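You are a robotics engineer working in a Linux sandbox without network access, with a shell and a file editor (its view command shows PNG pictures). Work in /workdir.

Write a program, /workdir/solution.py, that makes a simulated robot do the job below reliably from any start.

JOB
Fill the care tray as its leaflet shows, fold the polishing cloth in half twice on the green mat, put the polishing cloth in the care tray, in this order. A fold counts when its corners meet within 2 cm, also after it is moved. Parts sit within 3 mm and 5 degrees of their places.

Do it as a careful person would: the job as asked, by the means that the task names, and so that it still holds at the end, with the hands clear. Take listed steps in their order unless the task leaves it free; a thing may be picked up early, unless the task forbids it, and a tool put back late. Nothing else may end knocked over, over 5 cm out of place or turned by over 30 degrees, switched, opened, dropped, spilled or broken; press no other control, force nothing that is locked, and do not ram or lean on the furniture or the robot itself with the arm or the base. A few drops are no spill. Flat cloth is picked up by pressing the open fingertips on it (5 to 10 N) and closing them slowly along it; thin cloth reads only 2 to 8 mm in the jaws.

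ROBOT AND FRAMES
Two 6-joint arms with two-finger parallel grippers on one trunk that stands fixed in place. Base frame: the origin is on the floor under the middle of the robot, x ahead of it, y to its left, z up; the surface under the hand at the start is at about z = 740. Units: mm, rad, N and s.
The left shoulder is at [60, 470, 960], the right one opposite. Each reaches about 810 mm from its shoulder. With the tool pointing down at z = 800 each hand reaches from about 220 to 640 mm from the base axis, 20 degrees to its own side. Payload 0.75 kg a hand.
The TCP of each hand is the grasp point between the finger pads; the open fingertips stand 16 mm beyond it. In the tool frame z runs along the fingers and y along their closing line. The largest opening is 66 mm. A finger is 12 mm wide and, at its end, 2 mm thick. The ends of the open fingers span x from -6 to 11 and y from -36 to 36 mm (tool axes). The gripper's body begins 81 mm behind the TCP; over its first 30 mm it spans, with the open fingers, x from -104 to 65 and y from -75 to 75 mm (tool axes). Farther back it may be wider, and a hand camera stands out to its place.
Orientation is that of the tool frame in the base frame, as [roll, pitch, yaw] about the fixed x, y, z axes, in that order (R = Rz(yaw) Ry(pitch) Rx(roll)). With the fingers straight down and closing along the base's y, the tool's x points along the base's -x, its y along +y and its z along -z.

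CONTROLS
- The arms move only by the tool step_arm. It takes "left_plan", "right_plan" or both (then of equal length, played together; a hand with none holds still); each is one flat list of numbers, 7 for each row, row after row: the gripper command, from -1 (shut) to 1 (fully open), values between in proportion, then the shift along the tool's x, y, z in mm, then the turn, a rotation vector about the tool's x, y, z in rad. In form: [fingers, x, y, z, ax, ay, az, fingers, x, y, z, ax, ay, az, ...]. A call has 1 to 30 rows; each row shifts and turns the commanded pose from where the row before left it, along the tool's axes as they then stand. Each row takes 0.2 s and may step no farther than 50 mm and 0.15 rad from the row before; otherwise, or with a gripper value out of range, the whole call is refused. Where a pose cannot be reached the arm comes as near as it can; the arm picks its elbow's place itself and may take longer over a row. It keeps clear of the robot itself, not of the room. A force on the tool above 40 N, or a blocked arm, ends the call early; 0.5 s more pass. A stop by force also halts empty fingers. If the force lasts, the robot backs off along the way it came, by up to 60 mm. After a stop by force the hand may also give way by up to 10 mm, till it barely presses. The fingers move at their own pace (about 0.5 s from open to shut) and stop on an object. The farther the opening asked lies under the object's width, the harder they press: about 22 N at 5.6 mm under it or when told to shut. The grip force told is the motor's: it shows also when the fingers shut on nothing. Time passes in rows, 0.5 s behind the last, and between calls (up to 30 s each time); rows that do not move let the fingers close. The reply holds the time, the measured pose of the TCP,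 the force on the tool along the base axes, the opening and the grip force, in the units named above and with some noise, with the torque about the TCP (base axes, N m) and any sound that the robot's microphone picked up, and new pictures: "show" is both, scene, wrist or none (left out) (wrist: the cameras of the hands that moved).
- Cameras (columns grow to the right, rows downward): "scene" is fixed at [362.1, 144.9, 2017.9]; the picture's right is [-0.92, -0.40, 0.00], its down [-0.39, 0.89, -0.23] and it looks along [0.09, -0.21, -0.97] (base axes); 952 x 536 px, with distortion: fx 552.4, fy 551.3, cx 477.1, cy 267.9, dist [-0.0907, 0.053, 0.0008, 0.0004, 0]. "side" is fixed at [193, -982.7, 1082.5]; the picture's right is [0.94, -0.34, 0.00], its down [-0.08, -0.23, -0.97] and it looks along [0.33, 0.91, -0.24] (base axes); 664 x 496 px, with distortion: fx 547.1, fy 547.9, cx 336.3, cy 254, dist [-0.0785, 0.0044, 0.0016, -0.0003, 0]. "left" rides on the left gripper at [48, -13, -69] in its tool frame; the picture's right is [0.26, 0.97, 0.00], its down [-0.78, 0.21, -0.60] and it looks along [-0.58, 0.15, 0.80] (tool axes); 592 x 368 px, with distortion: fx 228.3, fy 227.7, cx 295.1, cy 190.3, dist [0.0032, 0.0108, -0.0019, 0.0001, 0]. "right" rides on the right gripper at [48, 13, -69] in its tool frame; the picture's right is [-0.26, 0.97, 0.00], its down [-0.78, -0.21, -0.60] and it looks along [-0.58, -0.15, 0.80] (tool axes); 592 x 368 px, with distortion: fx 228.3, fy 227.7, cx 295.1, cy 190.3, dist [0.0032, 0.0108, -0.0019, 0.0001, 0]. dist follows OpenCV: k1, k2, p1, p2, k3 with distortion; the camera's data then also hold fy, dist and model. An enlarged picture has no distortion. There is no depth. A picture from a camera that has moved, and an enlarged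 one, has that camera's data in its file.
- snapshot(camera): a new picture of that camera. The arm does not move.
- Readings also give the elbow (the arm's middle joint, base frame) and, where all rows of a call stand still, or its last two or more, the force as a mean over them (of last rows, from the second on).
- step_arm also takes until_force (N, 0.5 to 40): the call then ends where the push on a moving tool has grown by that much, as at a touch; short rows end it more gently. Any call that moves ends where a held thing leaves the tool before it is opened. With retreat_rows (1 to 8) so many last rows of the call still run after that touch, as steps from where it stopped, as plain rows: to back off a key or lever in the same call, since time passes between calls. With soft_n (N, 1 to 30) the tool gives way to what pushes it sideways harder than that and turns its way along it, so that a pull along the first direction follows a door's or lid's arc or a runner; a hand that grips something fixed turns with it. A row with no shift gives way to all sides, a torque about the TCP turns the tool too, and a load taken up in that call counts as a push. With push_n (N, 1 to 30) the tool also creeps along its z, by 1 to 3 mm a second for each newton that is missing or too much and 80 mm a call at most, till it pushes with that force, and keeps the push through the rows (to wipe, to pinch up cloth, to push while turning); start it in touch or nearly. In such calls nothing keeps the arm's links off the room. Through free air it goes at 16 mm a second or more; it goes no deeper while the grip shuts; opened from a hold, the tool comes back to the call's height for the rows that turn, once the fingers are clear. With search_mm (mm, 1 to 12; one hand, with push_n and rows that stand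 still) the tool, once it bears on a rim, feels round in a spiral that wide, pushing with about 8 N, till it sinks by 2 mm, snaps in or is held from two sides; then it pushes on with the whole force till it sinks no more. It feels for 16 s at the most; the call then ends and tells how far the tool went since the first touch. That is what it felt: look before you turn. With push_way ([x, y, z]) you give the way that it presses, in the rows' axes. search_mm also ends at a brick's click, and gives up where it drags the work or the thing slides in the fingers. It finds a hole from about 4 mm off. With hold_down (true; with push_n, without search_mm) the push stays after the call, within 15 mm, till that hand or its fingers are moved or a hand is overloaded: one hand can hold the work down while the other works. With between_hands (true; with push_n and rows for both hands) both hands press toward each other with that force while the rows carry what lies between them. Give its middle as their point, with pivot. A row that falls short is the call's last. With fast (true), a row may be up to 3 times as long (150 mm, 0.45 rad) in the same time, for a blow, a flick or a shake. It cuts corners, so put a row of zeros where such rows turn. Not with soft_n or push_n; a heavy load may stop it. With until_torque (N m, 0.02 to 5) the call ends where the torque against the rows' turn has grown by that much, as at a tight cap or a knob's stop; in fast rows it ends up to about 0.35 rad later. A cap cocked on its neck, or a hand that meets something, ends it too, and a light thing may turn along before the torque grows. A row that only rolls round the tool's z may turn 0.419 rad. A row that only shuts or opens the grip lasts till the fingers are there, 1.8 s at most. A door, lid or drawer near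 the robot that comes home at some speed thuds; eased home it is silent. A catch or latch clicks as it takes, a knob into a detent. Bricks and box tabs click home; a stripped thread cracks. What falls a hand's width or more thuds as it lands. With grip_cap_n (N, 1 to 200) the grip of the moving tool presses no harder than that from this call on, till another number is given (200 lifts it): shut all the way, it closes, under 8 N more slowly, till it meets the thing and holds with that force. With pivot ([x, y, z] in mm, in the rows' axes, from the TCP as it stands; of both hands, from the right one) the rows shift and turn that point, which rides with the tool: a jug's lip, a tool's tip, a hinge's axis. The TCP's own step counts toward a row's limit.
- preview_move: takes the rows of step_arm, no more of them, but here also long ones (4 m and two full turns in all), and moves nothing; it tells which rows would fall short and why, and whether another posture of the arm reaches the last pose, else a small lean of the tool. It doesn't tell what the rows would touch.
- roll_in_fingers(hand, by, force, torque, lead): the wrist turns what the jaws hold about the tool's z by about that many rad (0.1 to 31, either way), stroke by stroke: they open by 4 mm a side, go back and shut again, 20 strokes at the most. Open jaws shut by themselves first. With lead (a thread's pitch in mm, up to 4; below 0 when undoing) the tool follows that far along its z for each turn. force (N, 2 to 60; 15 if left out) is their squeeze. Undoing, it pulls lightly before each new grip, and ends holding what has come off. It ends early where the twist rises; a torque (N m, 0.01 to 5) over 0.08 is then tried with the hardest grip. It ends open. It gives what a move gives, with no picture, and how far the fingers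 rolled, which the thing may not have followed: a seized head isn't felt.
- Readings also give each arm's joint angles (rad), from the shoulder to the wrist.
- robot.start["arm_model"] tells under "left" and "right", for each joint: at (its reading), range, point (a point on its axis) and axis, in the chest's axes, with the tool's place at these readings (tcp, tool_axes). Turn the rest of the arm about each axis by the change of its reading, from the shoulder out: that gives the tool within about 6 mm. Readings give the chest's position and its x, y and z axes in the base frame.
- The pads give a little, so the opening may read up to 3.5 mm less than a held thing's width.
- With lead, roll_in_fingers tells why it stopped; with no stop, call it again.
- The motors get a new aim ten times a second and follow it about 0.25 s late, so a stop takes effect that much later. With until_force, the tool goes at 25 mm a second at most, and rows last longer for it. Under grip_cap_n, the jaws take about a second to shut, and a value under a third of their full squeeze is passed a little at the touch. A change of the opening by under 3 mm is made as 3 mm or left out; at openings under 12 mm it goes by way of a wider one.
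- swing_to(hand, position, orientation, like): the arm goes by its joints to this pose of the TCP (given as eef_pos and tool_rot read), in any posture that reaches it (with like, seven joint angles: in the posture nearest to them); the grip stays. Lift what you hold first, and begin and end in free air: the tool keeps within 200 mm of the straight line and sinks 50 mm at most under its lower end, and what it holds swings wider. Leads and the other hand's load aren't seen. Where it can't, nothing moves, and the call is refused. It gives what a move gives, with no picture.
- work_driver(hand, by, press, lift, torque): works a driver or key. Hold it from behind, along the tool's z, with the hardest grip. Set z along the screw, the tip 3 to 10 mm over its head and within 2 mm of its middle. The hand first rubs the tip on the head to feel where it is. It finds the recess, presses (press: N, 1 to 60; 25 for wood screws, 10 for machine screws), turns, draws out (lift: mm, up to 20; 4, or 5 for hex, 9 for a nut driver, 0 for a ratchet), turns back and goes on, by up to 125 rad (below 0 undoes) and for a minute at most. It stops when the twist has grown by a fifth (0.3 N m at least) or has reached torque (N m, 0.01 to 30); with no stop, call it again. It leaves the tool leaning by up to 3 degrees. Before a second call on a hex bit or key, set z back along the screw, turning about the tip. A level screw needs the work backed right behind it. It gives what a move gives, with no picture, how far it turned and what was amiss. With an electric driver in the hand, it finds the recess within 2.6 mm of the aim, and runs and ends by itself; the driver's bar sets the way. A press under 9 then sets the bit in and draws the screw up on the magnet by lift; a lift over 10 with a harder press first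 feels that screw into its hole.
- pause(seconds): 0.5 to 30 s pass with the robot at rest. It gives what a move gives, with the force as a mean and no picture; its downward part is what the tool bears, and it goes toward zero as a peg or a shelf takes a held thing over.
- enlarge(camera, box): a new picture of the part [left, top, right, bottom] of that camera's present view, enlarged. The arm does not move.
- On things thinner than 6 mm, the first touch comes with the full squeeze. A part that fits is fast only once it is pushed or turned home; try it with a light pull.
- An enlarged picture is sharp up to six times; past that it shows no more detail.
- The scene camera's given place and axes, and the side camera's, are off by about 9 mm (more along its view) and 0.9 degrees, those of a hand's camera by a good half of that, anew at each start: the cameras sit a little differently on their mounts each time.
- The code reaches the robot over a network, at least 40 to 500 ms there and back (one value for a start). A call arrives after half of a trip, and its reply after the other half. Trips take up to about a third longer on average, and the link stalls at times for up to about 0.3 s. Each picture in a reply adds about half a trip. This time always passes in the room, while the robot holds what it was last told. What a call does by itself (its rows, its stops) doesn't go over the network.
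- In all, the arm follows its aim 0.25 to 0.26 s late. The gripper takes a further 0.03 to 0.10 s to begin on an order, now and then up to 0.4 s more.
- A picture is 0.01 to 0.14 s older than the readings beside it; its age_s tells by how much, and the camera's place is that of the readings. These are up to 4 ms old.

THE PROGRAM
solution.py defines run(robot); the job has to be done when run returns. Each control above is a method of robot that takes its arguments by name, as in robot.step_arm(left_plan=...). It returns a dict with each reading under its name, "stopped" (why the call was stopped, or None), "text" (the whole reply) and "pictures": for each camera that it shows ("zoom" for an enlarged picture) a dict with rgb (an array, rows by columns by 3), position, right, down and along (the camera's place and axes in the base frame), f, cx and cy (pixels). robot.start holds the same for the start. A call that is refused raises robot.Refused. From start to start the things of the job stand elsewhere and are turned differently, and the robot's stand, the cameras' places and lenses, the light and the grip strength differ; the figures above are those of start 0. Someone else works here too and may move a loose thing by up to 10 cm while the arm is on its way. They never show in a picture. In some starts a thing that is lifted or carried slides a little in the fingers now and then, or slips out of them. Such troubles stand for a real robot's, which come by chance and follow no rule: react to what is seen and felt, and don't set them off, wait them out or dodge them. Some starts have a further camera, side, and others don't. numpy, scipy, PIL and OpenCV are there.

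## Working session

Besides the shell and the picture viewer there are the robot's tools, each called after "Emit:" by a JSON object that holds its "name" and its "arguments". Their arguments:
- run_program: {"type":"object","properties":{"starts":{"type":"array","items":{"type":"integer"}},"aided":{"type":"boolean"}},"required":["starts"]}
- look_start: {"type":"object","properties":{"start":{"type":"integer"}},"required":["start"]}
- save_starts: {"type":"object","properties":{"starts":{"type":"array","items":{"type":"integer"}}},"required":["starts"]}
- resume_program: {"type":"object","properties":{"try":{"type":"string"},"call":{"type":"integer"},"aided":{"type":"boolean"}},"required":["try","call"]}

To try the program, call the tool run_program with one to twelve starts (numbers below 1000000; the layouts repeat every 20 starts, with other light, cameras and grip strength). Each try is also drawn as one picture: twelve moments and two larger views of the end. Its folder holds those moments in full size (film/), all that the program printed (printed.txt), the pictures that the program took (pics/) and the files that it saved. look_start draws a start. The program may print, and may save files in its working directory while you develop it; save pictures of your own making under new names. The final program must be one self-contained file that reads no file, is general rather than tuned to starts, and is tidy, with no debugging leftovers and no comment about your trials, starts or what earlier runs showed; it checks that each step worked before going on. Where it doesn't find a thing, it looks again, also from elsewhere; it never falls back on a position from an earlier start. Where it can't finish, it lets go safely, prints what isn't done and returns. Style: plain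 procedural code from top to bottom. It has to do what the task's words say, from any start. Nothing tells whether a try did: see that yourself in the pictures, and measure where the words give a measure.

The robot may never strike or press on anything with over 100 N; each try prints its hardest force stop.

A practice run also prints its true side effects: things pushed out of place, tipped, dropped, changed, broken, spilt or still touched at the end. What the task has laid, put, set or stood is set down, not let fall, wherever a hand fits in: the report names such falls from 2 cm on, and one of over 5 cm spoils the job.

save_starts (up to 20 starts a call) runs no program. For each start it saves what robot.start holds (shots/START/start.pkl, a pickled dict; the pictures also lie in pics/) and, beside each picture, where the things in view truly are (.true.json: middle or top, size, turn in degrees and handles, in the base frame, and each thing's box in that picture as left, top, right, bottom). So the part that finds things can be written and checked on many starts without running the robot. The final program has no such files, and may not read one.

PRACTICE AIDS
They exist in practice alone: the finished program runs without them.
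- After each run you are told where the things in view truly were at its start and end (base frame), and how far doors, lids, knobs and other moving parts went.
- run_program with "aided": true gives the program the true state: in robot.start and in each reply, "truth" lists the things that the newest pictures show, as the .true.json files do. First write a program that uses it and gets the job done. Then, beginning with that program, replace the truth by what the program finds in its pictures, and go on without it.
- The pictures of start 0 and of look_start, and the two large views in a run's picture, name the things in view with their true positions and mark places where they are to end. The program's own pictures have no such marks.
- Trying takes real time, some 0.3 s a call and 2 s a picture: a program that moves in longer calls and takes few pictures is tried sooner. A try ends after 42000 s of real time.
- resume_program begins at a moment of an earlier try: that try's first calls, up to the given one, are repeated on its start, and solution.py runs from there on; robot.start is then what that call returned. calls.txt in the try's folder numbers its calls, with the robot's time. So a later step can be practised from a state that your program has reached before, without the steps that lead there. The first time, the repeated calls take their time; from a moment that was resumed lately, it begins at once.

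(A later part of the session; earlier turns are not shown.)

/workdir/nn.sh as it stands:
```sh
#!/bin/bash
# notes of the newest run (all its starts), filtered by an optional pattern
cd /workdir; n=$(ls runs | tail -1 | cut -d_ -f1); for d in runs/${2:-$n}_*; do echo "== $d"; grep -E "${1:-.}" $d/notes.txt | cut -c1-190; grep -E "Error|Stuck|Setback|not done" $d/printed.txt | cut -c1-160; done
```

Emit:
{"name": "run_program", "arguments": {"starts": [400,406,413,414,461,463,470,503,507,509], "aided": true}}

```text
start 400: the program ran to its end; ended at 106 s after 52 calls; force stops 0; side effects: none; picture: runs/109_start400/film.png
truly, at the start (base frame, mm): polish tin middle [408.0, 77.0, 759.0], turned 51.0 degrees; oil bottle middle [417.0, 250.0, 784.0], turned 156.0 degrees; wax brush middle [477.0, 109.0, 781.0], turned 90.0 degrees; beech touch up pen middle [550.0, 120.0, 792.0], turned -90.0 degrees; white touch up pen middle [550.0, 200.0, 792.0], turned -90.0 degrees; beech filler stick middle [453.0, 163.0, 770.0], turned -42.0 degrees; white filler stick middle [630.0, 123.0, 770.0], turned 21.0 degrees; polishing cloth middle [532.0, -113.0, 744.0], its own corners [[380.0, 14.0, 743.0], [397.0, -263.0, 743.0], [683.0, -231.0, 743.0], [668.0, 24.0, 743.0]], 94% lying open; green mat top [520.0, -115.0, 742.0], turned -90.0 degrees; care tray top [576.0, -420.0, 744.0], turned -90.0 degrees; care tray middle [520.0, -420.0, 755.0], turned -90.0 degrees; small drawer box middle [620.0, 480.0, 762.0], turned -90.0 degrees
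truly, at the end (base frame, mm): polish tin middle [408.0, 77.0, 759.0], turned 51.0 degrees; oil bottle middle [417.0, 250.0, 784.0], turned 156.0 degrees; wax brush middle [477.0, 109.0, 781.0], turned 90.0 degrees; beech touch up pen middle [550.0, 120.0, 792.0], turned -90.0 degrees; white touch up pen middle [550.0, 200.0, 792.0], turned -90.0 degrees; beech filler stick middle [453.0, 163.0, 770.0], turned -42.0 degrees; white filler stick middle [630.0, 123.0, 770.0], turned 21.0 degrees; polishing cloth middle [532.0, -113.0, 744.0], its own corners [[380.0, 14.0, 743.0], [397.0, -263.0, 743.0], [683.0, -231.0, 743.0], [668.0, 24.0, 743.0]], 94% lying open; green mat top [520.0, -115.0, 742.0], turned -90.0 degrees; care tray top [576.0, -420.0, 744.0], turned -90.0 degrees; riser side middle [415.0, -730.0, 780.0], turned 90.0 degrees; riser divider middle [485.0, -730.0, 780.0], turned 90.0 degrees; care tray middle [520.0, -420.0, 755.0], turned -90.0 degrees; riser side middle [555.0, -730.0, 780.0], turned 90.0 degrees
Traceback (most recent call last):
  File "solution.py", line 2215, in run
    try: _run(lg)
         ~~~~^^^^
  File "solution.py", line 2184, in run
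    persist(w, change_cloth, fold_first, "flat", "folded once")
    ~~~~~~~^^^^^^^^^^^^^^^^^^^^^^^^^^^^^^^^^^^^^^^^^^^^^^^^^^^^
  File "solution.py", line 2180, in persist
    _persist(w, step, *arguments, **kw); w.step_no += 1; _save(w, f'step{w.step_no}')
    ~~~~~~~~^^^^^^^^^^^^^^^^^^^^^^^^^^^
  File "solution.py", line 2107, in persist
    return step(w, *arguments)
  File "solution.py", line 2089, in change_cloth
    work(w, corners, points)
    ~~~~^^^^^^^^^^^^^^^^^^^^
  File "solution.py", line 1920, in fold_first
    ways = plan_first_fold(w, corners)
  File "solution.py", line 1914, in plan_first_fold
    raise Stuck("the cloth is out of reach")
<run_path>.Stuck: the cloth is out of reach
cpu 18.4

start 406: the program ran to its end; ended at 190 s after 81 calls; force stops 0; side effects: none; picture: runs/109_start406/film.png
truly, at the start (base frame, mm): polish tin middle [363.0, 207.0, 758.0], turned -30.0 degrees; oil bottle middle [640.0, 254.0, 784.0], turned -147.0 degrees; wax brush middle [442.0, 289.0, 781.0], turned -5.0 degrees; beech touch up pen middle [500.0, 220.0, 792.0], turned -90.0 degrees; white touch up pen middle [500.0, 300.0, 792.0], turned -90.0 degrees; beech filler stick middle [389.0, 284.0, 770.0], turned 134.0 degrees; white filler stick middle [299.0, 235.0, 770.0], turned 4.0 degrees; polishing cloth middle [462.0, 0.0, 744.0], its own corners [[311.0, 129.0, 743.0], [326.0, -149.0, 743.0], [612.0, -120.0, 743.0], [600.0, 136.0, 743.0]], 94% lying open; green mat top [470.0, -15.0, 742.0], turned -90.0 degrees; care tray top [526.0, -320.0, 744.0], turned -90.0 degrees; care tray middle [470.0, -320.0, 755.0], turned -90.0 degrees
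truly, at the end (base frame, mm): polish tin middle [363.0, 207.0, 758.0], turned -30.0 degrees; oil bottle middle [640.0, 254.0, 784.0], turned -147.0 degrees; wax brush middle [442.0, 289.0, 781.0], turned -5.0 degrees; beech touch up pen middle [500.0, 220.0, 792.0], turned -90.0 degrees; white touch up pen middle [500.0, 300.0, 792.0], turned -90.0 degrees; beech filler stick middle [389.0, 284.0, 770.0], turned 134.0 degrees; white filler stick middle [299.0, 235.0, 770.0], turned 4.0 degrees; polishing cloth middle [377.0, -1.0, 743.0], its own corners [[445.0, 141.0, 743.0], [443.0, -146.0, 744.0], [445.0, -144.0, 744.0], [445.0, 143.0, 745.0]], 53% lying open; green mat top [470.0, -15.0, 742.0], turned -90.0 degrees; care tray top [526.0, -320.0, 744.0], turned -90.0 degrees; riser side middle [365.0, -630.0, 780.0], turned 90.0 degrees; riser divider middle [435.0, -630.0, 780.0], turned 90.0 degrees; riser side middle [505.0, -630.0, 780.0], turned 90.0 degrees; care tray middle [470.0, -320.0, 755.0], turned -90.0 degrees; small drawer box middle [570.0, 580.0, 762.0], turned -90.0 degrees
Traceback (most recent call last):
  File "solution.py", line 2215, in run
    try: _run(lg)
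         ~~~~^^^^
  File "solution.py", line 2185, in run
    persist(w, comb)
    ~~~~~~~^^^^^^^^^
  File "solution.py", line 2180, in persist
    _persist(w, step, *arguments, **kw); w.step_no += 1; _save(w, f'step{w.step_no}')
    ~~~~~~~~^^^^^^^^^^^^^^^^^^^^^^^^^^^
  File "solution.py", line 2107, in persist
    return step(w, *arguments)
  File "solution.py", line 2170, in comb
    shot()
    ~~~~^^
  File "solution.py", line 2167, in shot
    w.arms[hand].gap = SCOOP_OPENING
    ~~~~~~^^^^^^
KeyError: None
cpu 20.6

start 413: the program ran to its end; ended at 375 s after 149 calls; force stops 0; side effects: none; picture: runs/109_start413/film.png
truly, at the start (base frame, mm): polish tin middle [644.0, 268.0, 758.0], turned -165.0 degrees; oil bottle middle [691.0, 182.0, 784.0], turned -3.0 degrees; wax brush middle [467.0, 283.0, 781.0], turned -112.0 degrees; beech touch up pen middle [550.0, 220.0, 792.0], turned -90.0 degrees; white touch up pen middle [550.0, 300.0, 792.0], turned -90.0 degrees; beech filler stick middle [400.0, 352.0, 770.0], turned -49.0 degrees; white filler stick middle [613.0, 350.0, 770.0], turned -53.0 degrees; polishing cloth middle [528.0, -30.0, 744.0], its own corners [[375.0, 96.0, 743.0], [394.0, -181.0, 743.0], [679.0, -148.0, 743.0], [664.0, 108.0, 743.0]], 94% lying open; green mat top [520.0, -15.0, 742.0], turned -90.0 degrees; care tray top [576.0, -320.0, 744.0], turned -90.0 degrees; care tray middle [520.0, -320.0, 755.0], turned -90.0 degrees
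truly, at the end (base frame, mm): polish tin middle [644.0, 268.0, 758.0], turned -165.0 degrees; oil bottle middle [691.0, 182.0, 784.0], turned -3.0 degrees; wax brush middle [467.0, 283.0, 781.0], turned -112.0 degrees; beech touch up pen middle [550.0, 220.0, 792.0], turned -90.0 degrees; white touch up pen middle [550.0, 300.0, 792.0], turned -90.0 degrees; beech filler stick middle [400.0, 352.0, 770.0], turned -49.0 degrees; white filler stick middle [613.0, 350.0, 770.0], turned -53.0 degrees; polishing cloth middle [571.0, -326.0, 748.0], its own corners [[637.0, -396.0, 752.0], [633.0, -392.0, 745.0], [634.0, -394.0, 747.0], [636.0, -399.0, 750.0]], 26% lying open; green mat top [520.0, -15.0, 742.0], turned -90.0 degrees; care tray top [576.0, -320.0, 744.0], turned -90.0 degrees; riser side middle [415.0, -630.0, 780.0], turned 90.0 degrees; riser divider middle [485.0, -630.0, 780.0], turned 90.0 degrees; riser side middle [555.0, -630.0, 780.0], turned 90.0 degrees; care tray middle [520.0, -320.0, 755.0], turned -90.0 degrees; small drawer box middle [620.0, 580.0, 762.0], turned -90.0 degrees
cpu 25.6

start 414: the program ran to its end; ended at 112 s after 54 calls; force stops 0; side effects: none; picture: runs/109_start414/film.png
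truly, at the start (base frame, mm): polish tin middle [573.0, 430.0, 758.0], turned -13.0 degrees; oil bottle middle [645.0, 304.0, 784.0], turned -62.0 degrees; wax brush middle [319.0, 343.0, 781.0], turned 25.0 degrees; beech touch up pen middle [500.0, 270.0, 792.0], turned -90.0 degrees; white touch up pen middle [500.0, 350.0, 792.0], turned -90.0 degrees; beech filler stick middle [429.0, 344.0, 770.0], turned -62.0 degrees; white filler stick middle [434.0, 264.0, 770.0], turned -61.0 degrees; polishing cloth middle [485.0, 64.0, 744.0], its own corners [[332.0, 191.0, 743.0], [351.0, -87.0, 743.0], [636.0, -53.0, 743.0], [621.0, 202.0, 743.0]], 94% lying open; green mat top [470.0, 35.0, 742.0], turned -90.0 degrees; care tray top [526.0, -270.0, 744.0], turned -90.0 degrees; care tray middle [470.0, -270.0, 755.0], turned -90.0 degrees
truly, at the end (base frame, mm): polish tin middle [573.0, 430.0, 758.0], turned -13.0 degrees; oil bottle middle [645.0, 304.0, 784.0], turned -62.0 degrees; wax brush middle [319.0, 343.0, 781.0], turned 25.0 degrees; beech touch up pen middle [500.0, 270.0, 792.0], turned -90.0 degrees; white touch up pen middle [500.0, 350.0, 792.0], turned -90.0 degrees; beech filler stick middle [429.0, 344.0, 770.0], turned -62.0 degrees; white filler stick middle [434.0, 264.0, 770.0], turned -61.0 degrees; polishing cloth middle [485.0, 64.0, 744.0], its own corners [[332.0, 191.0, 743.0], [351.0, -87.0, 743.0], [636.0, -53.0, 743.0], [621.0, 202.0, 743.0]], 94% lying open; green mat top [470.0, 35.0, 742.0], turned -90.0 degrees; care tray top [526.0, -270.0, 744.0], turned -90.0 degrees; riser side middle [365.0, -580.0, 780.0], turned 90.0 degrees; riser divider middle [435.0, -580.0, 780.0], turned 90.0 degrees; riser side middle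 [505.0, -580.0, 780.0], turned 90.0 degrees; small drawer box middle [570.0, 630.0, 762.0], turned -90.0 degrees; care tray middle [470.0, -270.0, 755.0], turned -90.0 degrees
Traceback (most recent call last):
  File "solution.py", line 2215, in run
    try: _run(lg)
         ~~~~^^^^
  File "solution.py", line 2184, in run
    persist(w, change_cloth, fold_first, "flat", "folded once")
    ~~~~~~~^^^^^^^^^^^^^^^^^^^^^^^^^^^^^^^^^^^^^^^^^^^^^^^^^^^^
  File "solution.py", line 2180, in persist
    _persist(w, step, *arguments, **kw); w.step_no += 1; _save(w, f'step{w.step_no}')
    ~~~~~~~~^^^^^^^^^^^^^^^^^^^^^^^^^^^
  File "solution.py", line 2107, in persist
    return step(w, *arguments)
  File "solution.py", line 2089, in change_cloth
    work(w, corners, points)
    ~~~~^^^^^^^^^^^^^^^^^^^^
  File "solution.py", line 1920, in fold_first
    ways = plan_first_fold(w, corners)
  File "solution.py", line 1914, in plan_first_fold
    raise Stuck("the cloth is out of reach")
<run_path>.Stuck: the cloth is out of reach
cpu 20.9

start 461: the program ran to its end; ended at 120 s after 54 calls; force stops 0; side effects: none; picture: runs/109_start461/film.png
truly, at the start (base frame, mm): polish tin middle [390.0, 226.0, 758.0], turned -56.0 degrees; oil bottle middle [627.0, 172.0, 784.0], turned 140.0 degrees; wax brush middle [643.0, 236.0, 781.0], turned -105.0 degrees; beech touch up pen middle [500.0, 170.0, 792.0], turned -90.0 degrees; white touch up pen middle [500.0, 250.0, 792.0], turned -90.0 degrees; beech filler stick middle [301.0, 187.0, 770.0], turned 121.0 degrees; white filler stick middle [412.0, 150.0, 770.0], turned -106.0 degrees; polishing cloth middle [482.0, -29.0, 744.0], its own corners [[330.0, 98.0, 743.0], [348.0, -179.0, 743.0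], [633.0, -147.0, 743.0], [618.0, 108.0, 743.0]], 94% lying open; green mat top [470.0, -65.0, 742.0], turned -90.0 degrees; care tray top [526.0, -370.0, 744.0], turned -90.0 degrees; care tray middle [470.0, -370.0, 755.0], turned -90.0 degrees; small drawer box middle [570.0, 530.0, 762.0], turned -90.0 degrees
truly, at the end (base frame, mm): polish tin middle [390.0, 226.0, 758.0], turned -56.0 degrees; oil bottle middle [627.0, 172.0, 784.0], turned 140.0 degrees; wax brush middle [643.0, 236.0, 781.0], turned -105.0 degrees; beech touch up pen middle [500.0, 170.0, 792.0], turned -90.0 degrees; white touch up pen middle [500.0, 250.0, 792.0], turned -90.0 degrees; beech filler stick middle [301.0, 187.0, 770.0], turned 121.0 degrees; white filler stick middle [412.0, 150.0, 770.0], turned -106.0 degrees; polishing cloth middle [482.0, -29.0, 744.0], its own corners [[330.0, 98.0, 743.0], [348.0, -179.0, 743.0], [633.0, -147.0, 743.0], [618.0, 108.0, 743.0]], 94% lying open; green mat top [470.0, -65.0, 742.0], turned -90.0 degrees; care tray top [526.0, -370.0, 744.0], turned -90.0 degrees; riser side middle [365.0, -680.0, 780.0], turned 90.0 degrees; riser divider middle [435.0, -680.0, 780.0], turned 90.0 degrees; riser side middle [505.0, -680.0, 780.0], turned 90.0 degrees; care tray middle [470.0, -370.0, 755.0], turned -90.0 degrees; small drawer box middle [570.0, 530.0, 762.0], turned -90.0 degrees
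Traceback (most recent call last):
  File "solution.py", line 2215, in run
    try: _run(lg)
         ~~~~^^^^
  File "solution.py", line 2184, in run
    persist(w, change_cloth, fold_first, "flat", "folded once")
    ~~~~~~~^^^^^^^^^^^^^^^^^^^^^^^^^^^^^^^^^^^^^^^^^^^^^^^^^^^^
  File "solution.py", line 2180, in persist
    _persist(w, step, *arguments, **kw); w.step_no += 1; _save(w, f'step{w.step_no}')
    ~~~~~~~~^^^^^^^^^^^^^^^^^^^^^^^^^^^
  File "solution.py", line 2107, in persist
    return step(w, *arguments)
  File "solution.py", line 2089, in change_cloth
    work(w, corners, points)
    ~~~~^^^^^^^^^^^^^^^^^^^^
  File "solution.py", line 1920, in fold_first
    ways = plan_first_fold(w, corners)
  File "solution.py", line 1914, in plan_first_fold
    raise Stuck("the cloth is out of reach")
<run_path>.Stuck: the cloth is out of reach
cpu 20.7

start 463: the program ran to its end; ended at 367 s after 152 calls; force stops 0; side effects: none; picture: runs/109_start463/film.png
truly, at the start (base frame, mm): polish tin middle [368.0, 330.0, 758.0], turned -145.0 degrees; oil bottle middle [591.0, 291.0, 784.0], turned 178.0 degrees; wax brush middle [396.0, 414.0, 781.0], turned 82.0 degrees; beech touch up pen middle [500.0, 270.0, 792.0], turned -90.0 degrees; white touch up pen middle [500.0, 350.0, 792.0], turned -90.0 degrees; beech filler stick middle [426.0, 256.0, 770.0], turned -60.0 degrees; white filler stick middle [314.0, 255.0, 770.0], turned 44.0 degrees; polishing cloth middle [479.0, 44.0, 744.0], its own corners [[339.0, 185.0, 743.0], [331.0, -93.0, 743.0], [618.0, -88.0, 743.0], [627.0, 168.0, 743.0]], 94% lying open; green mat top [470.0, 35.0, 742.0], turned -90.0 degrees; care tray top [526.0, -270.0, 744.0], turned -90.0 degrees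; care tray middle [470.0, -270.0, 755.0], turned -90.0 degrees
truly, at the end (base frame, mm): polish tin middle [368.0, 330.0, 758.0], turned -145.0 degrees; oil bottle middle [591.0, 291.0, 784.0], turned 178.0 degrees; wax brush middle [396.0, 414.0, 781.0], turned 82.0 degrees; beech touch up pen middle [500.0, 270.0, 792.0], turned -90.0 degrees; white touch up pen middle [500.0, 350.0, 792.0], turned -90.0 degrees; beech filler stick middle [426.0, 256.0, 770.0], turned -60.0 degrees; white filler stick middle [314.0, 255.0, 770.0], turned 44.0 degrees; polishing cloth middle [522.0, -285.0, 748.0], its own corners [[592.0, -344.0, 751.0], [597.0, -348.0, 745.0], [594.0, -350.0, 747.0], [592.0, -348.0, 749.0]], 27% lying open; green mat top [470.0, 35.0, 742.0], turned -90.0 degrees; care tray top [526.0, -270.0, 744.0], turned -90.0 degrees; riser side middle [365.0, -580.0, 780.0], turned 90.0 degrees; riser divider middle [435.0, -580.0, 780.0], turned 90.0 degrees; riser side middle [505.0, -580.0, 780.0], turned 90.0 degrees; small drawer box middle [570.0, 630.0, 762.0], turned -90.0 degrees; care tray middle [470.0, -270.0, 755.0], turned -90.0 degrees
cpu 26.1

start 470: the program ran to its end; ended at 119 s after 54 calls; force stops 0; side effects: none; picture: runs/109_start470/film.png
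truly, at the start (base frame, mm): polish tin middle [328.0, 380.0, 758.0], turned -175.0 degrees; oil bottle middle [584.0, 407.0, 784.0], turned 143.0 degrees; wax brush middle [694.0, 265.0, 781.0], turned 14.0 degrees; beech touch up pen middle [500.0, 270.0, 792.0], turned -90.0 degrees; white touch up pen middle [500.0, 350.0, 792.0], turned -90.0 degrees; beech filler stick middle [383.0, 291.0, 770.0], turned -90.0 degrees; white filler stick middle [324.0, 458.0, 770.0], turned 32.0 degrees; polishing cloth middle [482.0, 60.0, 744.0], its own corners [[338.0, 196.0, 743.0], [339.0, -82.0, 743.0], [625.0, -67.0, 743.0], [626.0, 188.0, 743.0]], 95% lying open; green mat top [470.0, 35.0, 742.0], turned -90.0 degrees; care tray top [526.0, -270.0, 744.0], turned -90.0 degrees; care tray middle [470.0, -270.0, 755.0], turned -90.0 degrees; small drawer box middle [570.0, 630.0, 762.0], turned -90.0 degrees
truly, at the end (base frame, mm): polish tin middle [328.0, 380.0, 758.0], turned -175.0 degrees; oil bottle middle [584.0, 407.0, 784.0], turned 143.0 degrees; wax brush middle [694.0, 265.0, 781.0], turned 14.0 degrees; beech touch up pen middle [500.0, 270.0, 792.0], turned -90.0 degrees; white touch up pen middle [500.0, 350.0, 792.0], turned -90.0 degrees; beech filler stick middle [383.0, 291.0, 770.0], turned -90.0 degrees; white filler stick middle [324.0, 458.0, 770.0], turned 32.0 degrees; polishing cloth middle [482.0, 60.0, 744.0], its own corners [[338.0, 196.0, 743.0], [339.0, -82.0, 743.0], [625.0, -67.0, 743.0], [626.0, 188.0, 743.0]], 95% lying open; green mat top [470.0, 35.0, 742.0], turned -90.0 degrees; care tray top [526.0, -270.0, 744.0], turned -90.0 degrees; riser side middle [365.0, -580.0, 780.0], turned 90.0 degrees; riser divider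 middle [435.0, -580.0, 780.0], turned 90.0 degrees; riser side middle [505.0, -580.0, 780.0], turned 90.0 degrees; small drawer box middle [570.0, 630.0, 762.0], turned -90.0 degrees; care tray middle [470.0, -270.0, 755.0], turned -90.0 degrees
Traceback (most recent call last):
  File "solution.py", line 2215, in run
    try: _run(lg)
         ~~~~^^^^
  File "solution.py", line 2184, in run
    persist(w, change_cloth, fold_first, "flat", "folded once")
    ~~~~~~~^^^^^^^^^^^^^^^^^^^^^^^^^^^^^^^^^^^^^^^^^^^^^^^^^^^^
  File "solution.py", line 2180, in persist
    _persist(w, step, *arguments, **kw); w.step_no += 1; _save(w, f'step{w.step_no}')
    ~~~~~~~~^^^^^^^^^^^^^^^^^^^^^^^^^^^
  File "solution.py", line 2107, in persist
    return step(w, *arguments)
  File "solution.py", line 2089, in change_cloth
    work(w, corners, points)
    ~~~~^^^^^^^^^^^^^^^^^^^^
  File "solution.py", line 1920, in fold_first
    ways = plan_first_fold(w, corners)
  File "solution.py", line 1914, in plan_first_fold
    raise Stuck("the cloth is out of reach")
<run_path>.Stuck: the cloth is out of reach
cpu 19.0

start 503: the program ran to its end; ended at 325 s after 138 calls; force stops 0; side effects: none; picture: runs/109_start503/film.png
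truly, at the start (base frame, mm): polish tin middle [368.0, 330.0, 758.0], turned -145.0 degrees; oil bottle middle [591.0, 291.0, 784.0], turned 178.0 degrees; wax brush middle [396.0, 414.0, 781.0], turned 82.0 degrees; beech touch up pen middle [500.0, 270.0, 792.0], turned -90.0 degrees; white touch up pen middle [500.0, 350.0, 792.0], turned -90.0 degrees; beech filler stick middle [425.0, 257.0, 770.0], turned -60.0 degrees; white filler stick middle [314.0, 255.0, 770.0], turned 44.0 degrees; polishing cloth middle [479.0, 44.0, 744.0], its own corners [[339.0, 185.0, 743.0], [331.0, -93.0, 743.0], [618.0, -87.0, 743.0], [627.0, 168.0, 743.0]], 94% lying open; green mat top [470.0, 35.0, 742.0], turned -90.0 degrees; care tray top [526.0, -270.0, 744.0], turned -90.0 degrees; care tray middle [470.0, -270.0, 755.0], turned -90.0 degrees
truly, at the end (base frame, mm): polish tin middle [368.0, 330.0, 758.0], turned -145.0 degrees; oil bottle middle [591.0, 291.0, 784.0], turned 178.0 degrees; wax brush middle [396.0, 414.0, 781.0], turned 82.0 degrees; beech touch up pen middle [500.0, 270.0, 792.0], turned -90.0 degrees; white touch up pen middle [500.0, 350.0, 792.0], turned -90.0 degrees; beech filler stick middle [425.0, 257.0, 770.0], turned -60.0 degrees; white filler stick middle [314.0, 255.0, 770.0], turned 44.0 degrees; polishing cloth middle [521.0, -286.0, 749.0], its own corners [[589.0, -348.0, 751.0], [587.0, -355.0, 745.0], [588.0, -356.0, 747.0], [588.0, -352.0, 749.0]], 25% lying open; green mat top [470.0, 35.0, 742.0], turned -90.0 degrees; care tray top [526.0, -270.0, 744.0], turned -90.0 degrees; riser side middle [365.0, -580.0, 780.0], turned 90.0 degrees; riser divider middle [435.0, -580.0, 780.0], turned 90.0 degrees; riser side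 middle [505.0, -580.0, 780.0], turned 90.0 degrees; small drawer box middle [570.0, 630.0, 762.0], turned -90.0 degrees; care tray middle [470.0, -270.0, 755.0], turned -90.0 degrees
cpu 23.9

start 507: the program ran to its end; ended at 397 s after 179 calls; force stops 0; side effects: none; picture: runs/109_start507/film.png
truly, at the start (base frame, mm): polish tin middle [297.0, 352.0, 758.0], turned -122.0 degrees; oil bottle middle [494.0, 353.0, 784.0], turned -66.0 degrees; wax brush middle [674.0, 273.0, 781.0], turned -173.0 degrees; beech touch up pen middle [450.0, 270.0, 792.0], turned -90.0 degrees; white touch up pen middle [450.0, 350.0, 792.0], turned -90.0 degrees; beech filler stick middle [375.0, 408.0, 770.0], turned 78.0 degrees; white filler stick middle [296.0, 229.0, 770.0], turned 102.0 degrees; polishing cloth middle [425.0, 51.0, 744.0], its own corners [[266.0, 169.0, 743.0], [299.0, -107.0, 743.0], [582.0, -59.0, 743.0], [553.0, 196.0, 743.0]], 94% lying open; green mat top [420.0, 35.0, 742.0], turned -90.0 degrees; care tray top [476.0, -270.0, 744.0], turned -90.0 degrees; care tray middle [420.0, -270.0, 755.0], turned -90.0 degrees
truly, at the end (base frame, mm): polish tin middle [297.0, 352.0, 758.0], turned -122.0 degrees; oil bottle middle [494.0, 353.0, 784.0], turned -66.0 degrees; wax brush middle [674.0, 273.0, 781.0], turned -173.0 degrees; beech touch up pen middle [450.0, 270.0, 792.0], turned -90.0 degrees; white touch up pen middle [450.0, 350.0, 792.0], turned -90.0 degrees; beech filler stick middle [375.0, 408.0, 770.0], turned 78.0 degrees; white filler stick middle [296.0, 229.0, 770.0], turned 102.0 degrees; polishing cloth middle [474.0, -273.0, 750.0], its own corners [[544.0, -337.0, 753.0], [538.0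, -334.0, 745.0], [545.0, -333.0, 747.0], [534.0, -352.0, 747.0]], 26% lying open; green mat top [420.0, 35.0, 742.0], turned -90.0 degrees; care tray top [476.0, -270.0, 744.0], turned -90.0 degrees; riser side middle [315.0, -580.0, 780.0], turned 90.0 degrees; riser divider middle [385.0, -580.0, 780.0], turned 90.0 degrees; riser side middle [455.0, -580.0, 780.0], turned 90.0 degrees; small drawer box middle [520.0, 630.0, 762.0], turned -90.0 degrees; care tray middle [420.0, -270.0, 755.0], turned -90.0 degrees; riser back middle [615.0, -660.0, 780.0], turned -90.0 degrees
Trying again: the left hand may hold only the upper layer.
cpu 26.9

start 509: the program ran to its end; ended at 326 s after 159 calls; force stops 1, the hardest at 40 N; side effects: none; picture: runs/109_start509/film.png
truly, at the start (base frame, mm): polish tin middle [462.0, 392.0, 758.0], turned 62.0 degrees; oil bottle middle [323.0, 239.0, 784.0], turned -144.0 degrees; wax brush middle [681.0, 169.0, 781.0], turned -97.0 degrees; beech touch up pen middle [500.0, 220.0, 792.0], turned -90.0 degrees; white touch up pen middle [500.0, 300.0, 792.0], turned -90.0 degrees; beech filler stick middle [340.0, 292.0, 770.0], turned 137.0 degrees; white filler stick middle [430.0, 268.0, 770.0], turned -160.0 degrees; polishing cloth middle [475.0, -32.0, 744.0], its own corners [[315.0, 85.0, 743.0], [351.0, -191.0, 743.0], [633.0, -140.0, 743.0], [602.0, 114.0, 743.0]], 94% lying open; green mat top [470.0, -15.0, 742.0], turned -90.0 degrees; care tray top [526.0, -320.0, 744.0], turned -90.0 degrees; small drawer box middle [570.0, 580.0, 762.0], turned -90.0 degrees; care tray middle [470.0, -320.0, 755.0], turned -90.0 degrees
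truly, at the end (base frame, mm): polish tin middle [462.0, 392.0, 758.0], turned 62.0 degrees; oil bottle middle [323.0, 239.0, 784.0], turned -144.0 degrees; wax brush middle [681.0, 169.0, 781.0], turned -97.0 degrees; beech touch up pen middle [500.0, 220.0, 792.0], turned -90.0 degrees; white touch up pen middle [500.0, 300.0, 792.0], turned -90.0 degrees; beech filler stick middle [340.0, 292.0, 770.0], turned 137.0 degrees; white filler stick middle [430.0, 268.0, 770.0], turned -160.0 degrees; polishing cloth middle [524.0, -336.0, 748.0], its own corners [[592.0, -399.0, 761.0], [591.0, -398.0, 745.0], [592.0, -400.0, 747.0], [591.0, -409.0, 748.0]], 26% lying open; green mat top [470.0, -15.0, 742.0], turned -90.0 degrees; care tray top [526.0, -320.0, 744.0], turned -90.0 degrees; riser side middle [365.0, -630.0, 780.0], turned 90.0 degrees; riser divider middle [435.0, -630.0, 780.0], turned 90.0 degrees; riser side middle [505.0, -630.0, 780.0], turned 90.0 degrees; care tray middle [470.0, -320.0, 755.0], turned -90.0 degrees; small drawer box middle [570.0, 580.0, 762.0], turned -90.0 degrees
cpu 26.5
```

```bash
cd /workdir; ./nn.sh 'FOLD|COMB|combed|lifted|BAY|layers|drawn|SETBACK|swept|jog|felt|limit' 109 | grep -v '^ *File\|Stuck'
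```

```text
== runs/109_start400
== runs/109_start406
FOLD1 gaps 3 3 [0, -2, -2] [-2, -2, 0] top 747.0
KeyError: None
== runs/109_start413
FOLD1 gaps 2 4 [0, -1, -2] [0, -2, -4] top 748.0
   combed left [ 0. -6.  0.] [ 2.3 -4.  -0.2] z 3.6
COMB NL NR FR FL moved [[-1.0, 1.0], [0.0, 0.0], [0.0, 0.0], [1.0, -2.0]] FL-NL [-0.  1.] -> [ 2. -2.]
   felt [-10.3  40.9] [3.1 2.7] 12.4
   jog 1.1 [ 2.  37.9] [1.5 7.2] 11.0
   swept [25.6 31.7] [1.7 3.3] 12.6
   lifted 4.6 30
FOLD1 gaps 2 4 [-2, 0, -1] [0, -2, -4] top 762.0
FOLD2 worst 12 from FR: NR [0, -2, -4] NL [-5, 2, 6] FL [-3, -3, 2] top 760.0
   layers [-5.    6.05] 0 overhang -1.5 shift [ 0. -2.] apart 7.8
   felt [-11.   40.8] [3.3 4. ] 6.3
   jog 2.8 [-2.4 36.5] [1.2 6.7] 10.4
   swept [19.8 32.1] [5.8 9.7] 0.9
   lifted 3.6 30
BAY worst 9 from FR: NR [-1, 2, -2] NL [3, -2, 5] FL [2, -5, 3] top 762.0
== runs/109_start414
== runs/109_start461
== runs/109_start463
FOLD1 gaps 1 3 [-1, 0, -1] [-2, -2, -2] top 749.0
   combed left [ 0. -6.  0.] [ 1.6 -6.7  0.2] z 2.9
COMB NL NR FR FL moved [[0.0, 0.0], [0.0, 0.0], [0.0, 0.0], [1.0, -2.0]] FL-NL [ 1. -0.] -> [ 2. -2.]
   felt [-11.3  40.5] [3.1 2.4] 7.3
   jog 1.4 [-0.8 35.5] [1.  6.9] 11.2
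   swept [27.4 33.5] [1.2 3. ] 11.1
   lifted 4.8 26
FOLD2 worst 17 from FR: NR [-2, -3, -2] NL [-9, 6, 11] FL [-6, 0, 4] top 760.0
   layers [-7.   11.05] 3.8 overhang 0.0 shift [ 0. -6.] apart 13.1
   drawn [ 0. -6.] [-1.2 -3.3  0.1] z 5.2
   drawn [ 0. -6.] [-1.7 -5.3  0. ] z 5.2
FOLD2 sq16 worst 17 from FR: NR [-1, 0, -2] NL [-10, 1, 12] FL [-6, -2, 4] top 760.0
   layers [-7.75  4.05] 0 overhang 0.0 shift [ 0. -1.] apart 8.7
   felt [-9.3 41.9] [3.8 4.4] 6.3
   jog 3.3 [ 4.4 42.3] [1.1 7.2] 9.6
   swept [21.2 33.3] [4.2 7.2] 0.9
   lifted 6.7 13
BAY worst 9 from FR: NR [3, 2, -2] NL [-2, 6, 4] FL [-2, 2, 2] top 760.0
== runs/109_start470
== runs/109_start503
FOLD1 gaps 2 3 [-1, -1, -2] [-2, -1, -2] top 747.0
   combed left [-0. -6.  0.] [ 2.3 -6.5 -0.1] z 2.4
COMB NL NR FR FL moved [[0.0, 0.0], [0.0, 0.0], [0.0, 0.0], [1.0, -3.0]] FL-NL [1. 1.] -> [ 2. -2.]
   felt [-12.   39.8] [2.7 1.9] 9.4
   jog 1.7 [-1.9 34. ] [0.2 5.8] 15.6
   swept [25.9 31.8] [0.7 2.6] 16.6
   lifted 4.7 34
FOLD2 worst 11 from FR: NR [-1, -1, -2] NL [-5, 1, 8] FL [-3, -3, 4] top 760.0
   layers [-4.25  3.8 ] 0 overhang -0.6 shift [ 0. -1.] apart 5.8
   felt [-9. 42.] [2.7 3.7] 11.5
   jog 2.6 [-1.2 37. ] [1.1 6.5] 10.6
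   swept [23.5 36.5] [4.5 7.4] 2.0
   lifted 6.5 20
BAY worst 9 from FR: NR [-1, 1, -2] NL [1, 8, 4] FL [0, 4, 2] top 766.0
== runs/109_start507
FOLD1 gaps 3 2 [-3, 0, -1] [-1, 0, -2] top 752.0
   combed left [-0. -6.  0.] [ 0.9 -3.7  0.1] z 3.2
COMB NL NR FR FL moved [[0.0, 0.0], [0.0, 0.0], [0.0, 0.0], [-0.0, -1.0]] FL-NL [ 3. -0.] -> [ 3. -1.]
   felt [-11.8  39.7] [3.9 2.9] 7.8
   jog 1.6 [-5.  31.3] [1.3 6.6] 9.6
   swept [27.1 32.4] [1.6 3.3] 9.4
   lifted 2.5 32
SETBACK the left hand may hold only the upper layer 109
   felt [-11.9  39.9] [3.7 2.7] 8.0
   jog 1.5 [ 0.1 35.4] [1.2 7.1] 12.3
   swept [23.9 30.3] [1.4 3.3] 10.9
   lifted 3.2 33
FOLD2 worst 42 from FR: NR [0, -6, -1] NL [-32, 11, 21] FL [-19, -16, 9] top 768.0
   layers [-28.25  34.05] 0.5 overhang -1.3 shift [ 20. -16.] apart 44.2
   drawn [ 20. -16.] [ 16.9 -14.9   0.2] z 5.0
   drawn [ 20. -16.] [ 18.2 -15.4  -0.1] z 5.0
FOLD2 sq16 worst 27 from FR: NR [-6, -2, -1] NL [-20, -1, 18] FL [-14, -20, 6] top 764.0
   layers [-17.25  23.05] 0 overhang -1.3 shift [  9. -11.] apart 28.8
   drawn [  9. -11.] [ 1.7 -1.3  0.1] z 5.1
   drawn [  9. -11.] [ 8.7 -8.4  0.1] z 5.1
FOLD2 sq18 worst 25 from FR: NR [-6, -2, -1] NL [-12, -6, 12] FL [-12, -21, 5] top 764.0
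   layers [-0.25 17.55] 0 overhang -1.3 shift [ 0. -8.] apart 17.6
   felt [-9.9 41.8] [3.3 4.6] 10.5
   jog 2.7 [ 2.3 39.9] [1.9 7.6] 11.3
   swept [19.1 33.4] [4.3 8.5] 0.3
   lifted 3.6 32
BAY worst 22 from FR: NR [-7, -1, -2] NL [-1, -4, 6] FL [-11, -19, 0] top 767.0
== runs/109_start509
FOLD1 gaps 2 5 [0, 0, -2] [-4, -1, -2] top 750.0
   combed left [-0. -6.  0.] [ 2.2 -5.5 -0. ] z 2.8
COMB NL NR FR FL moved [[0.0, 0.0], [0.0, 0.0], [0.0, 0.0], [1.0, -1.0]] FL-NL [0. 0.] -> [ 1. -1.]
   felt [-11.4  40.3] [3.1 2.2] 4.6
   jog 1.7 [ 2.  37.7] [0.5 6.6] 14.2
   !! 109 stopped in row 16 (left hand): the force on the tool passed its limit at 40 N (the readings are from after the
   swept [29.  35.7] [0.9 3. ] 17.8
   lifted 6.1 10
FOLD1 gaps 28 4 [2, -28, 0] [-3, -2, -2] top 761.0
FOLD2 worst 25 from FR: NR [-3, -2, -2] NL [-3, 15, 17] FL [-3, 1, 3] top 762.0
   layers [-0.25 21.55] 3.8 overhang -2.0 shift [  0. -12.] apart 21.6
   drawn [ -0. -12.] [-2.5 -8.  -0.3] z 5.4
   drawn [ -0. -12.] [ -2.3 -10.2  -0.6] z 5.4
FOLD2 sq16 worst 20 from FR: NR [-2, 0, -2] NL [-5, 7, 17] FL [-4, -5, 3] top 762.0
   layers [-2.  15.3] 0 overhang -2.0 shift [ 0. -7.] apart 15.4
   felt [-8.7 42.8] [3.6 4.2] 4.1
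   jog 3.0 [-2.  37.3] [1.2 6.9] 10.0
   swept [28.2 40.3] [2.7 7.6] 1.7
   lifted 3.8 22
BAY worst 16 from FR: NR [-1, 2, -2] NL [0, 1, 14] FL [-1, -9, 1] top 764.0
```

```bash
cd /workdir; ./nn.sh 'fold 2:|land|closed|weak|shut|plan ' 109 | grep -v '^ *File\|Stuck' | sed -n 1,140p; cat d94.py; python3 d71.py 096 097 098 104 108 | cut -c1-190
```

```text
== runs/109_start400
   plan [-10 -20   0] 27.0 [inf, 32]
== runs/109_start406
   plan [-6.66 10.    0.  ] 39.0 [8, 8]
   plan [-6.66  0.    0.  ] 45.0 [8, 8]
   plan [ -6.66 -10.     0.  ] 45.0 [8, inf]
   plan [ -6.66 -20.     0.  ] 42.0 [8, inf]
   land left [-0.6  1.4]
   closed 2.2 21
   shut 2.2 21
   land right [ 1.3 -1.7]
   closed 2.4 13
   weak 2.4 13.2
   shut 2.1 31
KeyError: None
== runs/109_start413
   plan [-10  10   0] 39.0 [8, 16]
   plan [-10  20   0] 33.0 [8, 8]
   plan [-10   0   0] 39.0 [8, 16]
   plan [-10 -10   0] 45.0 [8, 16]
   plan [-10 -20   0] 45.0 [8, 16]
   land left [ 0.3 -1.3]
   closed 2.6 8
   weak 2.6 7.7
   shut 2.0 24
   land right [ 1.2 -3.5]
   land right [-0.8  1. ]
   closed 2.6 4
   weak 2.6 4.3
   shut 2.0 24
fold 2: left lean 0 tilt 12 pull 90 length 290
   land left [-2.4 -2.5]
   land left [1.9 2.9]
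   land left [-0.4 -1.1]
   closed 6.3 8
   weak 6.3 7.9
   shut 4.6 30
   land right [-1.9 -0.8]
   closed 12.9 0
   weak 5.0 3.6
   shut 3.6 30
== runs/109_start414
   plan [-6.04 10.    0.  ] 27.0 [inf, 0]
   plan [-6.04 20.    0.  ] 21.0 [inf, 0]
   plan [-6.04  0.    0.  ] 27.0 [inf, 8]
   plan [ -6.04 -10.     0.  ] 24.0 [inf, 8]
   plan [ -6.04 -20.     0.  ] 30.0 [inf, 8]
== runs/109_start461
   plan [-5.47 10.    0.  ] 60.0 [inf, 16]
   plan [-5.47 20.    0.  ] 66.0 [inf, 16]
   plan [-5.47  0.    0.  ] 60.0 [inf, 16]
   plan [ -5.47 -20.     0.  ] 54.0 [inf, 24]
== runs/109_start463
   plan [ 1.18 10.    0.  ] 27.0 [24, 0]
   plan [ 1.18 20.    0.  ] 21.0 [24, 0]
   plan [1.18 0.   0.  ] 27.0 [24, 8]
   plan [  1.18 -10.     0.  ] 24.0 [16, 8]
   plan [  1.18 -20.     0.  ] 30.0 [8, 8]
   land left [-0.9  1.1]
   closed 2.6 7
   weak 2.6 6.4
   shut 2.2 22
   land right [-0.5 -3.2]
   land right [-1.8 -0.5]
   closed 2.2 11
   weak 2.2 9.8
   shut 1.9 24
fold 2: left lean 0 tilt 12 pull 0 length 288
   land left [-1.  -1.6]
   closed 6.4 11
   weak 6.4 10.7
   shut 4.8 26
   land right [-0.8  0.4]
   closed 12.5 2
   weak 7.0 11.7
   shut 7.0 13
== runs/109_start470
   plan [-6.49 10.    0.  ] 18.0 [inf, 0]
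   plan [-6.49 20.    0.  ] 18.0 [inf, 0]
   plan [-6.49  0.    0.  ] 24.0 [inf, 0]
   plan [ -6.49 -10.     0.  ] 21.0 [inf, 8]
   plan [ -6.49 -20.     0.  ] 21.0 [inf, 8]
== runs/109_start503
   plan [ 0.97 10.    0.  ] 27.0 [24, 0]
   plan [ 0.97 20.    0.  ] 21.0 [24, 0]
   plan [0.97 0.   0.  ] 27.0 [24, 8]
   plan [  0.97 -10.     0.  ] 24.0 [16, 8]
   plan [  0.97 -20.     0.  ] 30.0 [8, 8]
   land left [-1.4  1.3]
   closed 2.5 9
   weak 2.5 9.2
   shut 2.2 28
   land right [-0.7 -0.1]
   closed 2.9 4
   shut 2.2 33
fold 2: left lean 0 tilt 12 pull 0 length 289
   land left [-0.7 -0.5]
   closed 6.1 10
   weak 6.1 10.4
   shut 5.0 33
   land right [-2.5  0.2]
   closed 13.3 1
   weak 9.0 32.8
   shut 6.5 21
== runs/109_start507
   plan [40.51 10.    0.  ] 30.0 [24, 8]
   plan [40.51  0.    0.  ] 36.0 [24, 8]
   plan [ 40.51 -10.     0.  ] 33.0 [24, 8]
   plan [ 40.51 -20.     0.  ] 33.0 [24, 8]
   land left [1.  1.7]
   closed 2.7 7
   weak 2.5 7.4
   shut 2.2 26
   land right [ 0.2 -0.4]
   closed 2.0 33
   shut 2.0 33
fold 2: left lean 0 tilt 18 pull 0 length 289
   land left [-0.6 -0.6]
   closed 5.6 6
   weak 5.6 4.8
   shut 3.2 33
fold 2: left lean 0 tilt 18 pull 0 length 279
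   land left [-0.9 -1.1]
   closed 6.7 13
   weak 6.7 12.4
   shut 3.4 33
   land right [-1.9  4.1]
   land right [ 2.  -0.7]
   closed 14.9 0
   shut 3.6 33
== runs/109_start509
   plan [-6.72 10.    0.  ] 36.0 [8, 8]
   plan [-6.72 20.    0.  ] 30.0 [8, 8]
   plan [-6.72  0.    0.  ] 36.0 [8, 8]
   plan [ -6.72 -10.     0.  ] 33.0 [8, inf]
   plan [ -6.72 -20.     0.  ] 39.0 [8, inf]
   land left [-0.7 -0.8]
   closed 2.9 5
   weak 2.6 5.3
   shut 2.2 22
from dd2 import *
import re
ims=[];lab=[]
for d in sys.argv[1:]:
    d=d.replace('_','_start'); t=open(f'runs/{d}/notes.txt').read()
    ck=re.findall(r'checkpoint (\w+) after call (\d+)',t[:t.index('fold 2:')])[-1]
    L,w=world(d,ck[0]); k=int(ck[1]); r=unpack(L[k][2]); v=make_view(r['pictures']['zoom'],'scene'); place_view(w,v)
    c=truth(r)['polishing cloth']; C=carry(mat_pose(w),np.array(c['own_corners'])-w.true_mat+[0,0,2])
    g=ground_grid(C[3]+[-72,-20,0],(95,50),0.4,C[3][2]); im=np.nan_to_num(sample(v.rgb,project(v,g)))[::-1,::-1,::-1]
    ims.append(np.clip(im,0,255).astype(np.uint8)); lab.append(d[:3]+d[-4:]); print(d,ck,(C[0]-C[3]).round(),(C[1]-C[2]).round(),'len',np.linalg.norm(C[0]-C[1]).round(),np.linalg.norm(C[2]-C[3]).round())
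montage(ims,8,'v/a.png',labels=lab)
108_503 l N-F -2.0  3.0 | x   4.1   4.0 d  -0.7  34.8 F [ 0 -2 10] | x   4.4   4.4 d  26.7  29.7 F [-1 -2 12] | lean 0.0 l 2.5 -> 37
098_413 l N-F -1.0  1.0 | x   0.5   0.5 d   0.7  35.8 F [-1 -2 12] | x   1.7   1.7 d  23.9  29.6 F [-1 -3 11] | lean 0.8 l 2.6 -> 32
098_414 l N-F -1.0  1.0 | x   1.3   1.5 d   2.5  37.9 F [-2 -3 15] | x   3.0   3.0 d  25.0  31.3 F [-1 -3 10] | lean 0.1 l 2.7 -> 42
104_461 l N-F -0.1  3.0 | x   3.3   3.4 d   0.6  36.2 F [-1 -3  8] | x   3.7   3.7 d  26.5  33.5 F [-1 -4 14] | lean 0.7 l 2.9 -> 19
096_406 l N-F -1.0  0.0 | x   2.1   2.2 d   3.0  41.1 F [ 1 -1  8] | x   1.7   1.7 d  31.6  34.5 F [-2 -3  9] | lean 0.3 l 3.0 -> 28
096_410 l N-F -2.0  1.0 | x   4.4   4.8 d   4.0  42.2 F [ 0 -2 10] | x   5.4   5.5 d  32.6  38.3 F [ 0 -2 11] | lean 1.7 l 3.0 -> 26
104_470 l N-F -1.0  1.0 | x   2.6   3.0 d   1.1  36.9 F [-4 -6 14] | x   3.4   3.5 d  29.0  33.2 F [-1 -2 11] | lean 0.1 l 3.0 -> 36
096_400 r N-F -1.0  1.0 | x  -1.8  -1.9 d   7.4  45.7 F [ 0 -2  3] | x  -3.6  -3.5 d  37.1  41.1 F [ 1 -4 11] | lean 25.9 l 3.1 -> 24
104_463 l N-F -2.0  1.0 | x  -1.9  -1.6 d  -0.7  34.6 F [ 0 -1  1] | x  -0.3  -0.2 d  24.8  31.0 F [-2 -2 10] | lean 0.5 l 3.8 -> 21
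098_420 r N-F -3.0 -1.0 | x  -0.8  -1.0 d  -2.5  33.1 F [-2  3  5] | x  -2.0  -1.9 d  26.1  30.1 F [ 1 -7 13] | lean 25.8 l 4.2 -> 16
098_418 l N-F -2.0 -0.0 | x   0.6   0.9 d  -3.6  32.4 F [-1 -5 10] | x   2.2   2.2 d  26.2  30.5 F [-2 -7 17] | lean 0.0 l 4.4 -> 14
104_466 l N-F -2.0 -2.0 | x  -2.2  -1.8 d  -3.7  31.9 F [ 0 -3  9] | x  -3.9  -3.8 d  14.4  26.6 F [-3 -2  1] | lean -0.3 l 4.4 -> 14
096_402 l N-F -1.0 -2.0 | x   2.3   2.7 d   1.2  38.4 F [1 1 0] | x   3.3   3.4 d  23.9  29.9 F [-3 -5 14] | lean -0.0 l 4.8 -> 14
096_408 l N-F -1.0  2.0 | x   3.0   3.0 d   0.4  38.4 F [-3 -5 14] | x   3.3   3.2 d  18.3  32.5 F [-2 -2  1] | lean 0.7 l 4.8 -> 17
097_402 l N-F -2.0 -1.0 | x   0.9   1.0 d   1.4  37.0 F [-4 -7 15] | x   2.3   2.3 d  24.3  30.3 F [-3 -6 12] | lean 0.6 l 4.8 -> 14
097_407 l N-F -1.0 -0.0 | x   3.3   3.7 d  -1.4  34.8 F [-3 -5 14] | x   4.0   4.1 d  27.3  33.8 F [-1 -1 11] | lean 0.5 l 4.8 -> 17
098_412 l N-F  1.0  3.0 | x   4.0   4.6 d  -5.5  30.1 F [-3 -6 12] | x   5.4   5.4 d  22.4  27.2 F [ 0 -2  6] | lean 0.1 l 4.8 -> 13
098_417 l N-F -4.0  0.0 | x   2.7   3.3 d   1.6  37.2 F [-2 -2 12] | x   4.4   4.4 d  25.3  30.2 F [-1 -3 12] | lean 0.3 l 4.8 -> 14
098_430 l N-F  0.0  0.0 | x   2.5   2.8 d   3.6  38.8 F [-2 -4 14] | x   3.8   3.8 d  24.5  31.3 F [-3 -5 13] | lean 0.6 l 4.8 -> 14
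096_401 l N-F  0.0 -1.0 | x   0.1   0.7 d  -0.7  37.8 F [ 0 -2 10] | x   1.4   1.5 d  24.4  30.7 F [-2 -7 12] | lean -0.1 l 5.0 -> 14
104_462 l N-F -2.0  0.0 | x   1.4   1.9 d   1.7  37.6 F [-3 -5 15] | x   2.3   2.4 d  24.1  30.7 F [-4 -7 13] | lean 0.5 l 5.0 -> 16
104_464 l N-F -1.0  0.0 | x   2.8   2.9 d   1.5  37.1 F [-5 -5  9] | x   3.2   3.1 d  19.0  32.9 F [-2 -2  1] | lean 0.5 l 5.0 -> 13
104_473 l N-F -1.0 -1.0 | x   1.7   2.7 d   1.6  37.6 F [-2 -4 12] | x   3.8   3.9 d  26.8  33.1 F [-3 -5 11] | lean 0.6 l 5.0 -> 12
108_501 l N-F -1.0 -1.0 | x   1.2   1.5 d   3.0  38.1 F [ 0 -1 12] | x   1.9   1.9 d  23.6  30.2 F [-4 -7 11] | lean 0.2 l 5.0 -> 10
108_505 l N-F -1.0  0.0 | x   3.0   3.5 d  -1.4  34.2 F [ 0 -4  6] | x   3.3   3.3 d  24.8  30.0 F [-1 -3 10] | lean 0.0 l 5.0 -> 10
108_507 l N-F -0.0  1.0 | x   2.2   2.2 d   0.7  36.1 F [-2 -5 17] | x   3.4   3.4 d  25.3  31.1 F [-3 -2  9] | lean 0.6 l 5.0 -> 12
098_419 l N-F  0.0  0.0 | x   0.7   0.6 d   1.4  36.8 F [-2 -6 10] | x   1.3   1.3 d  24.5  30.9 F [-2 -4 12] | lean 0.3 l 5.1 -> 12
104_474 l N-F -1.0  0.0 | x   2.0   2.2 d   1.1  36.4 F [-3 -3 13] | x   3.5   3.5 d  26.8  33.1 F [-2 -5 14] | lean -0.0 l 5.1 -> 15
096_403 l N-F -1.0 -2.0 | x   3.6   3.7 d   6.3  44.3 F [-2 -3 16] | x   5.2   5.3 d  31.4  37.3 F [-1 -2  9] | lean 0.9 l 5.3 -> 15
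098_415 l N-F -1.0 -1.0 | x   0.5   1.3 d  -1.8  34.0 F [-2 -4 10] | x   1.2   1.2 d  25.3  31.3 F [-1 -3 14] | lean 0.1 l 5.3 -> 13
108_509 l N-F -1.0 -1.0 | x  -0.2  -0.6 d   4.1  39.4 F [ 0 -2 10] | x   1.0   1.0 d  23.7  30.1 F [-3 -6 11] | lean 0.0 l 5.4 -> 14
098_416 l N-F -1.0 -0.0 | x   1.8   2.1 d   1.5  37.2 F [-4 -7 13] | x   4.2   4.3 d  25.5  32.4 F [-3 -6 14] | lean 0.5 l 6.1 -> 16
096_405 l N-F  1.0  0.0 | x   3.1   3.6 d   4.2  42.6 F [-3 -5 16] | x   4.6   4.7 d  31.8  38.6 F [-1 -3 11] | lean 0.6 l 6.2 -> 11
098_425 l N-F  0.0  0.0 | x  -0.7  -0.2 d   4.5  40.4 F [-2 -3 15] | x   1.1   1.2 d  26.0  33.1 F [-2 -6 12] | lean 0.3 l 6.2 -> 9
104_469 l N-F -1.0  1.0 | x   2.5   2.7 d   0.9  36.5 F [ 0 -3  8] | x   4.3   4.3 d  20.4  27.3 F [-2 -7 12] | lean 0.2 l 6.2 -> 15
096_409 l N-F -1.0  0.0 | x   3.5   3.8 d   0.9  39.1 F [-1 -4 12] | x   3.1   3.1 d  29.8  36.8 F [-1 -2 10] | lean 0.8 l 6.3 -> 16
098_421 l N-F  1.0 -1.0 | x   3.3   4.2 d  -6.9  29.8 F [-3 -5 11] | x   4.1   4.2 d  18.6  26.4 F [-2 -7 13] | lean -0.3 l 7.0 -> 17
096_404 l N-F  1.0  2.0 | x   0.2   0.3 d  -1.8  36.2 F [-1 -2 10] | x   0.1   0.1 d  25.3  32.6 F [-3 -3  9] | lean 0.2 l 7.1 -> 14
104_468 l N-F  0.0  0.0 | x  -1.1  -0.8 d   3.7  39.3 F [-3 -5 17] | x  -0.9  -0.8 d  29.3  37.4 F [0 0 1] | lean 0.7 l 8.5 -> 30
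```

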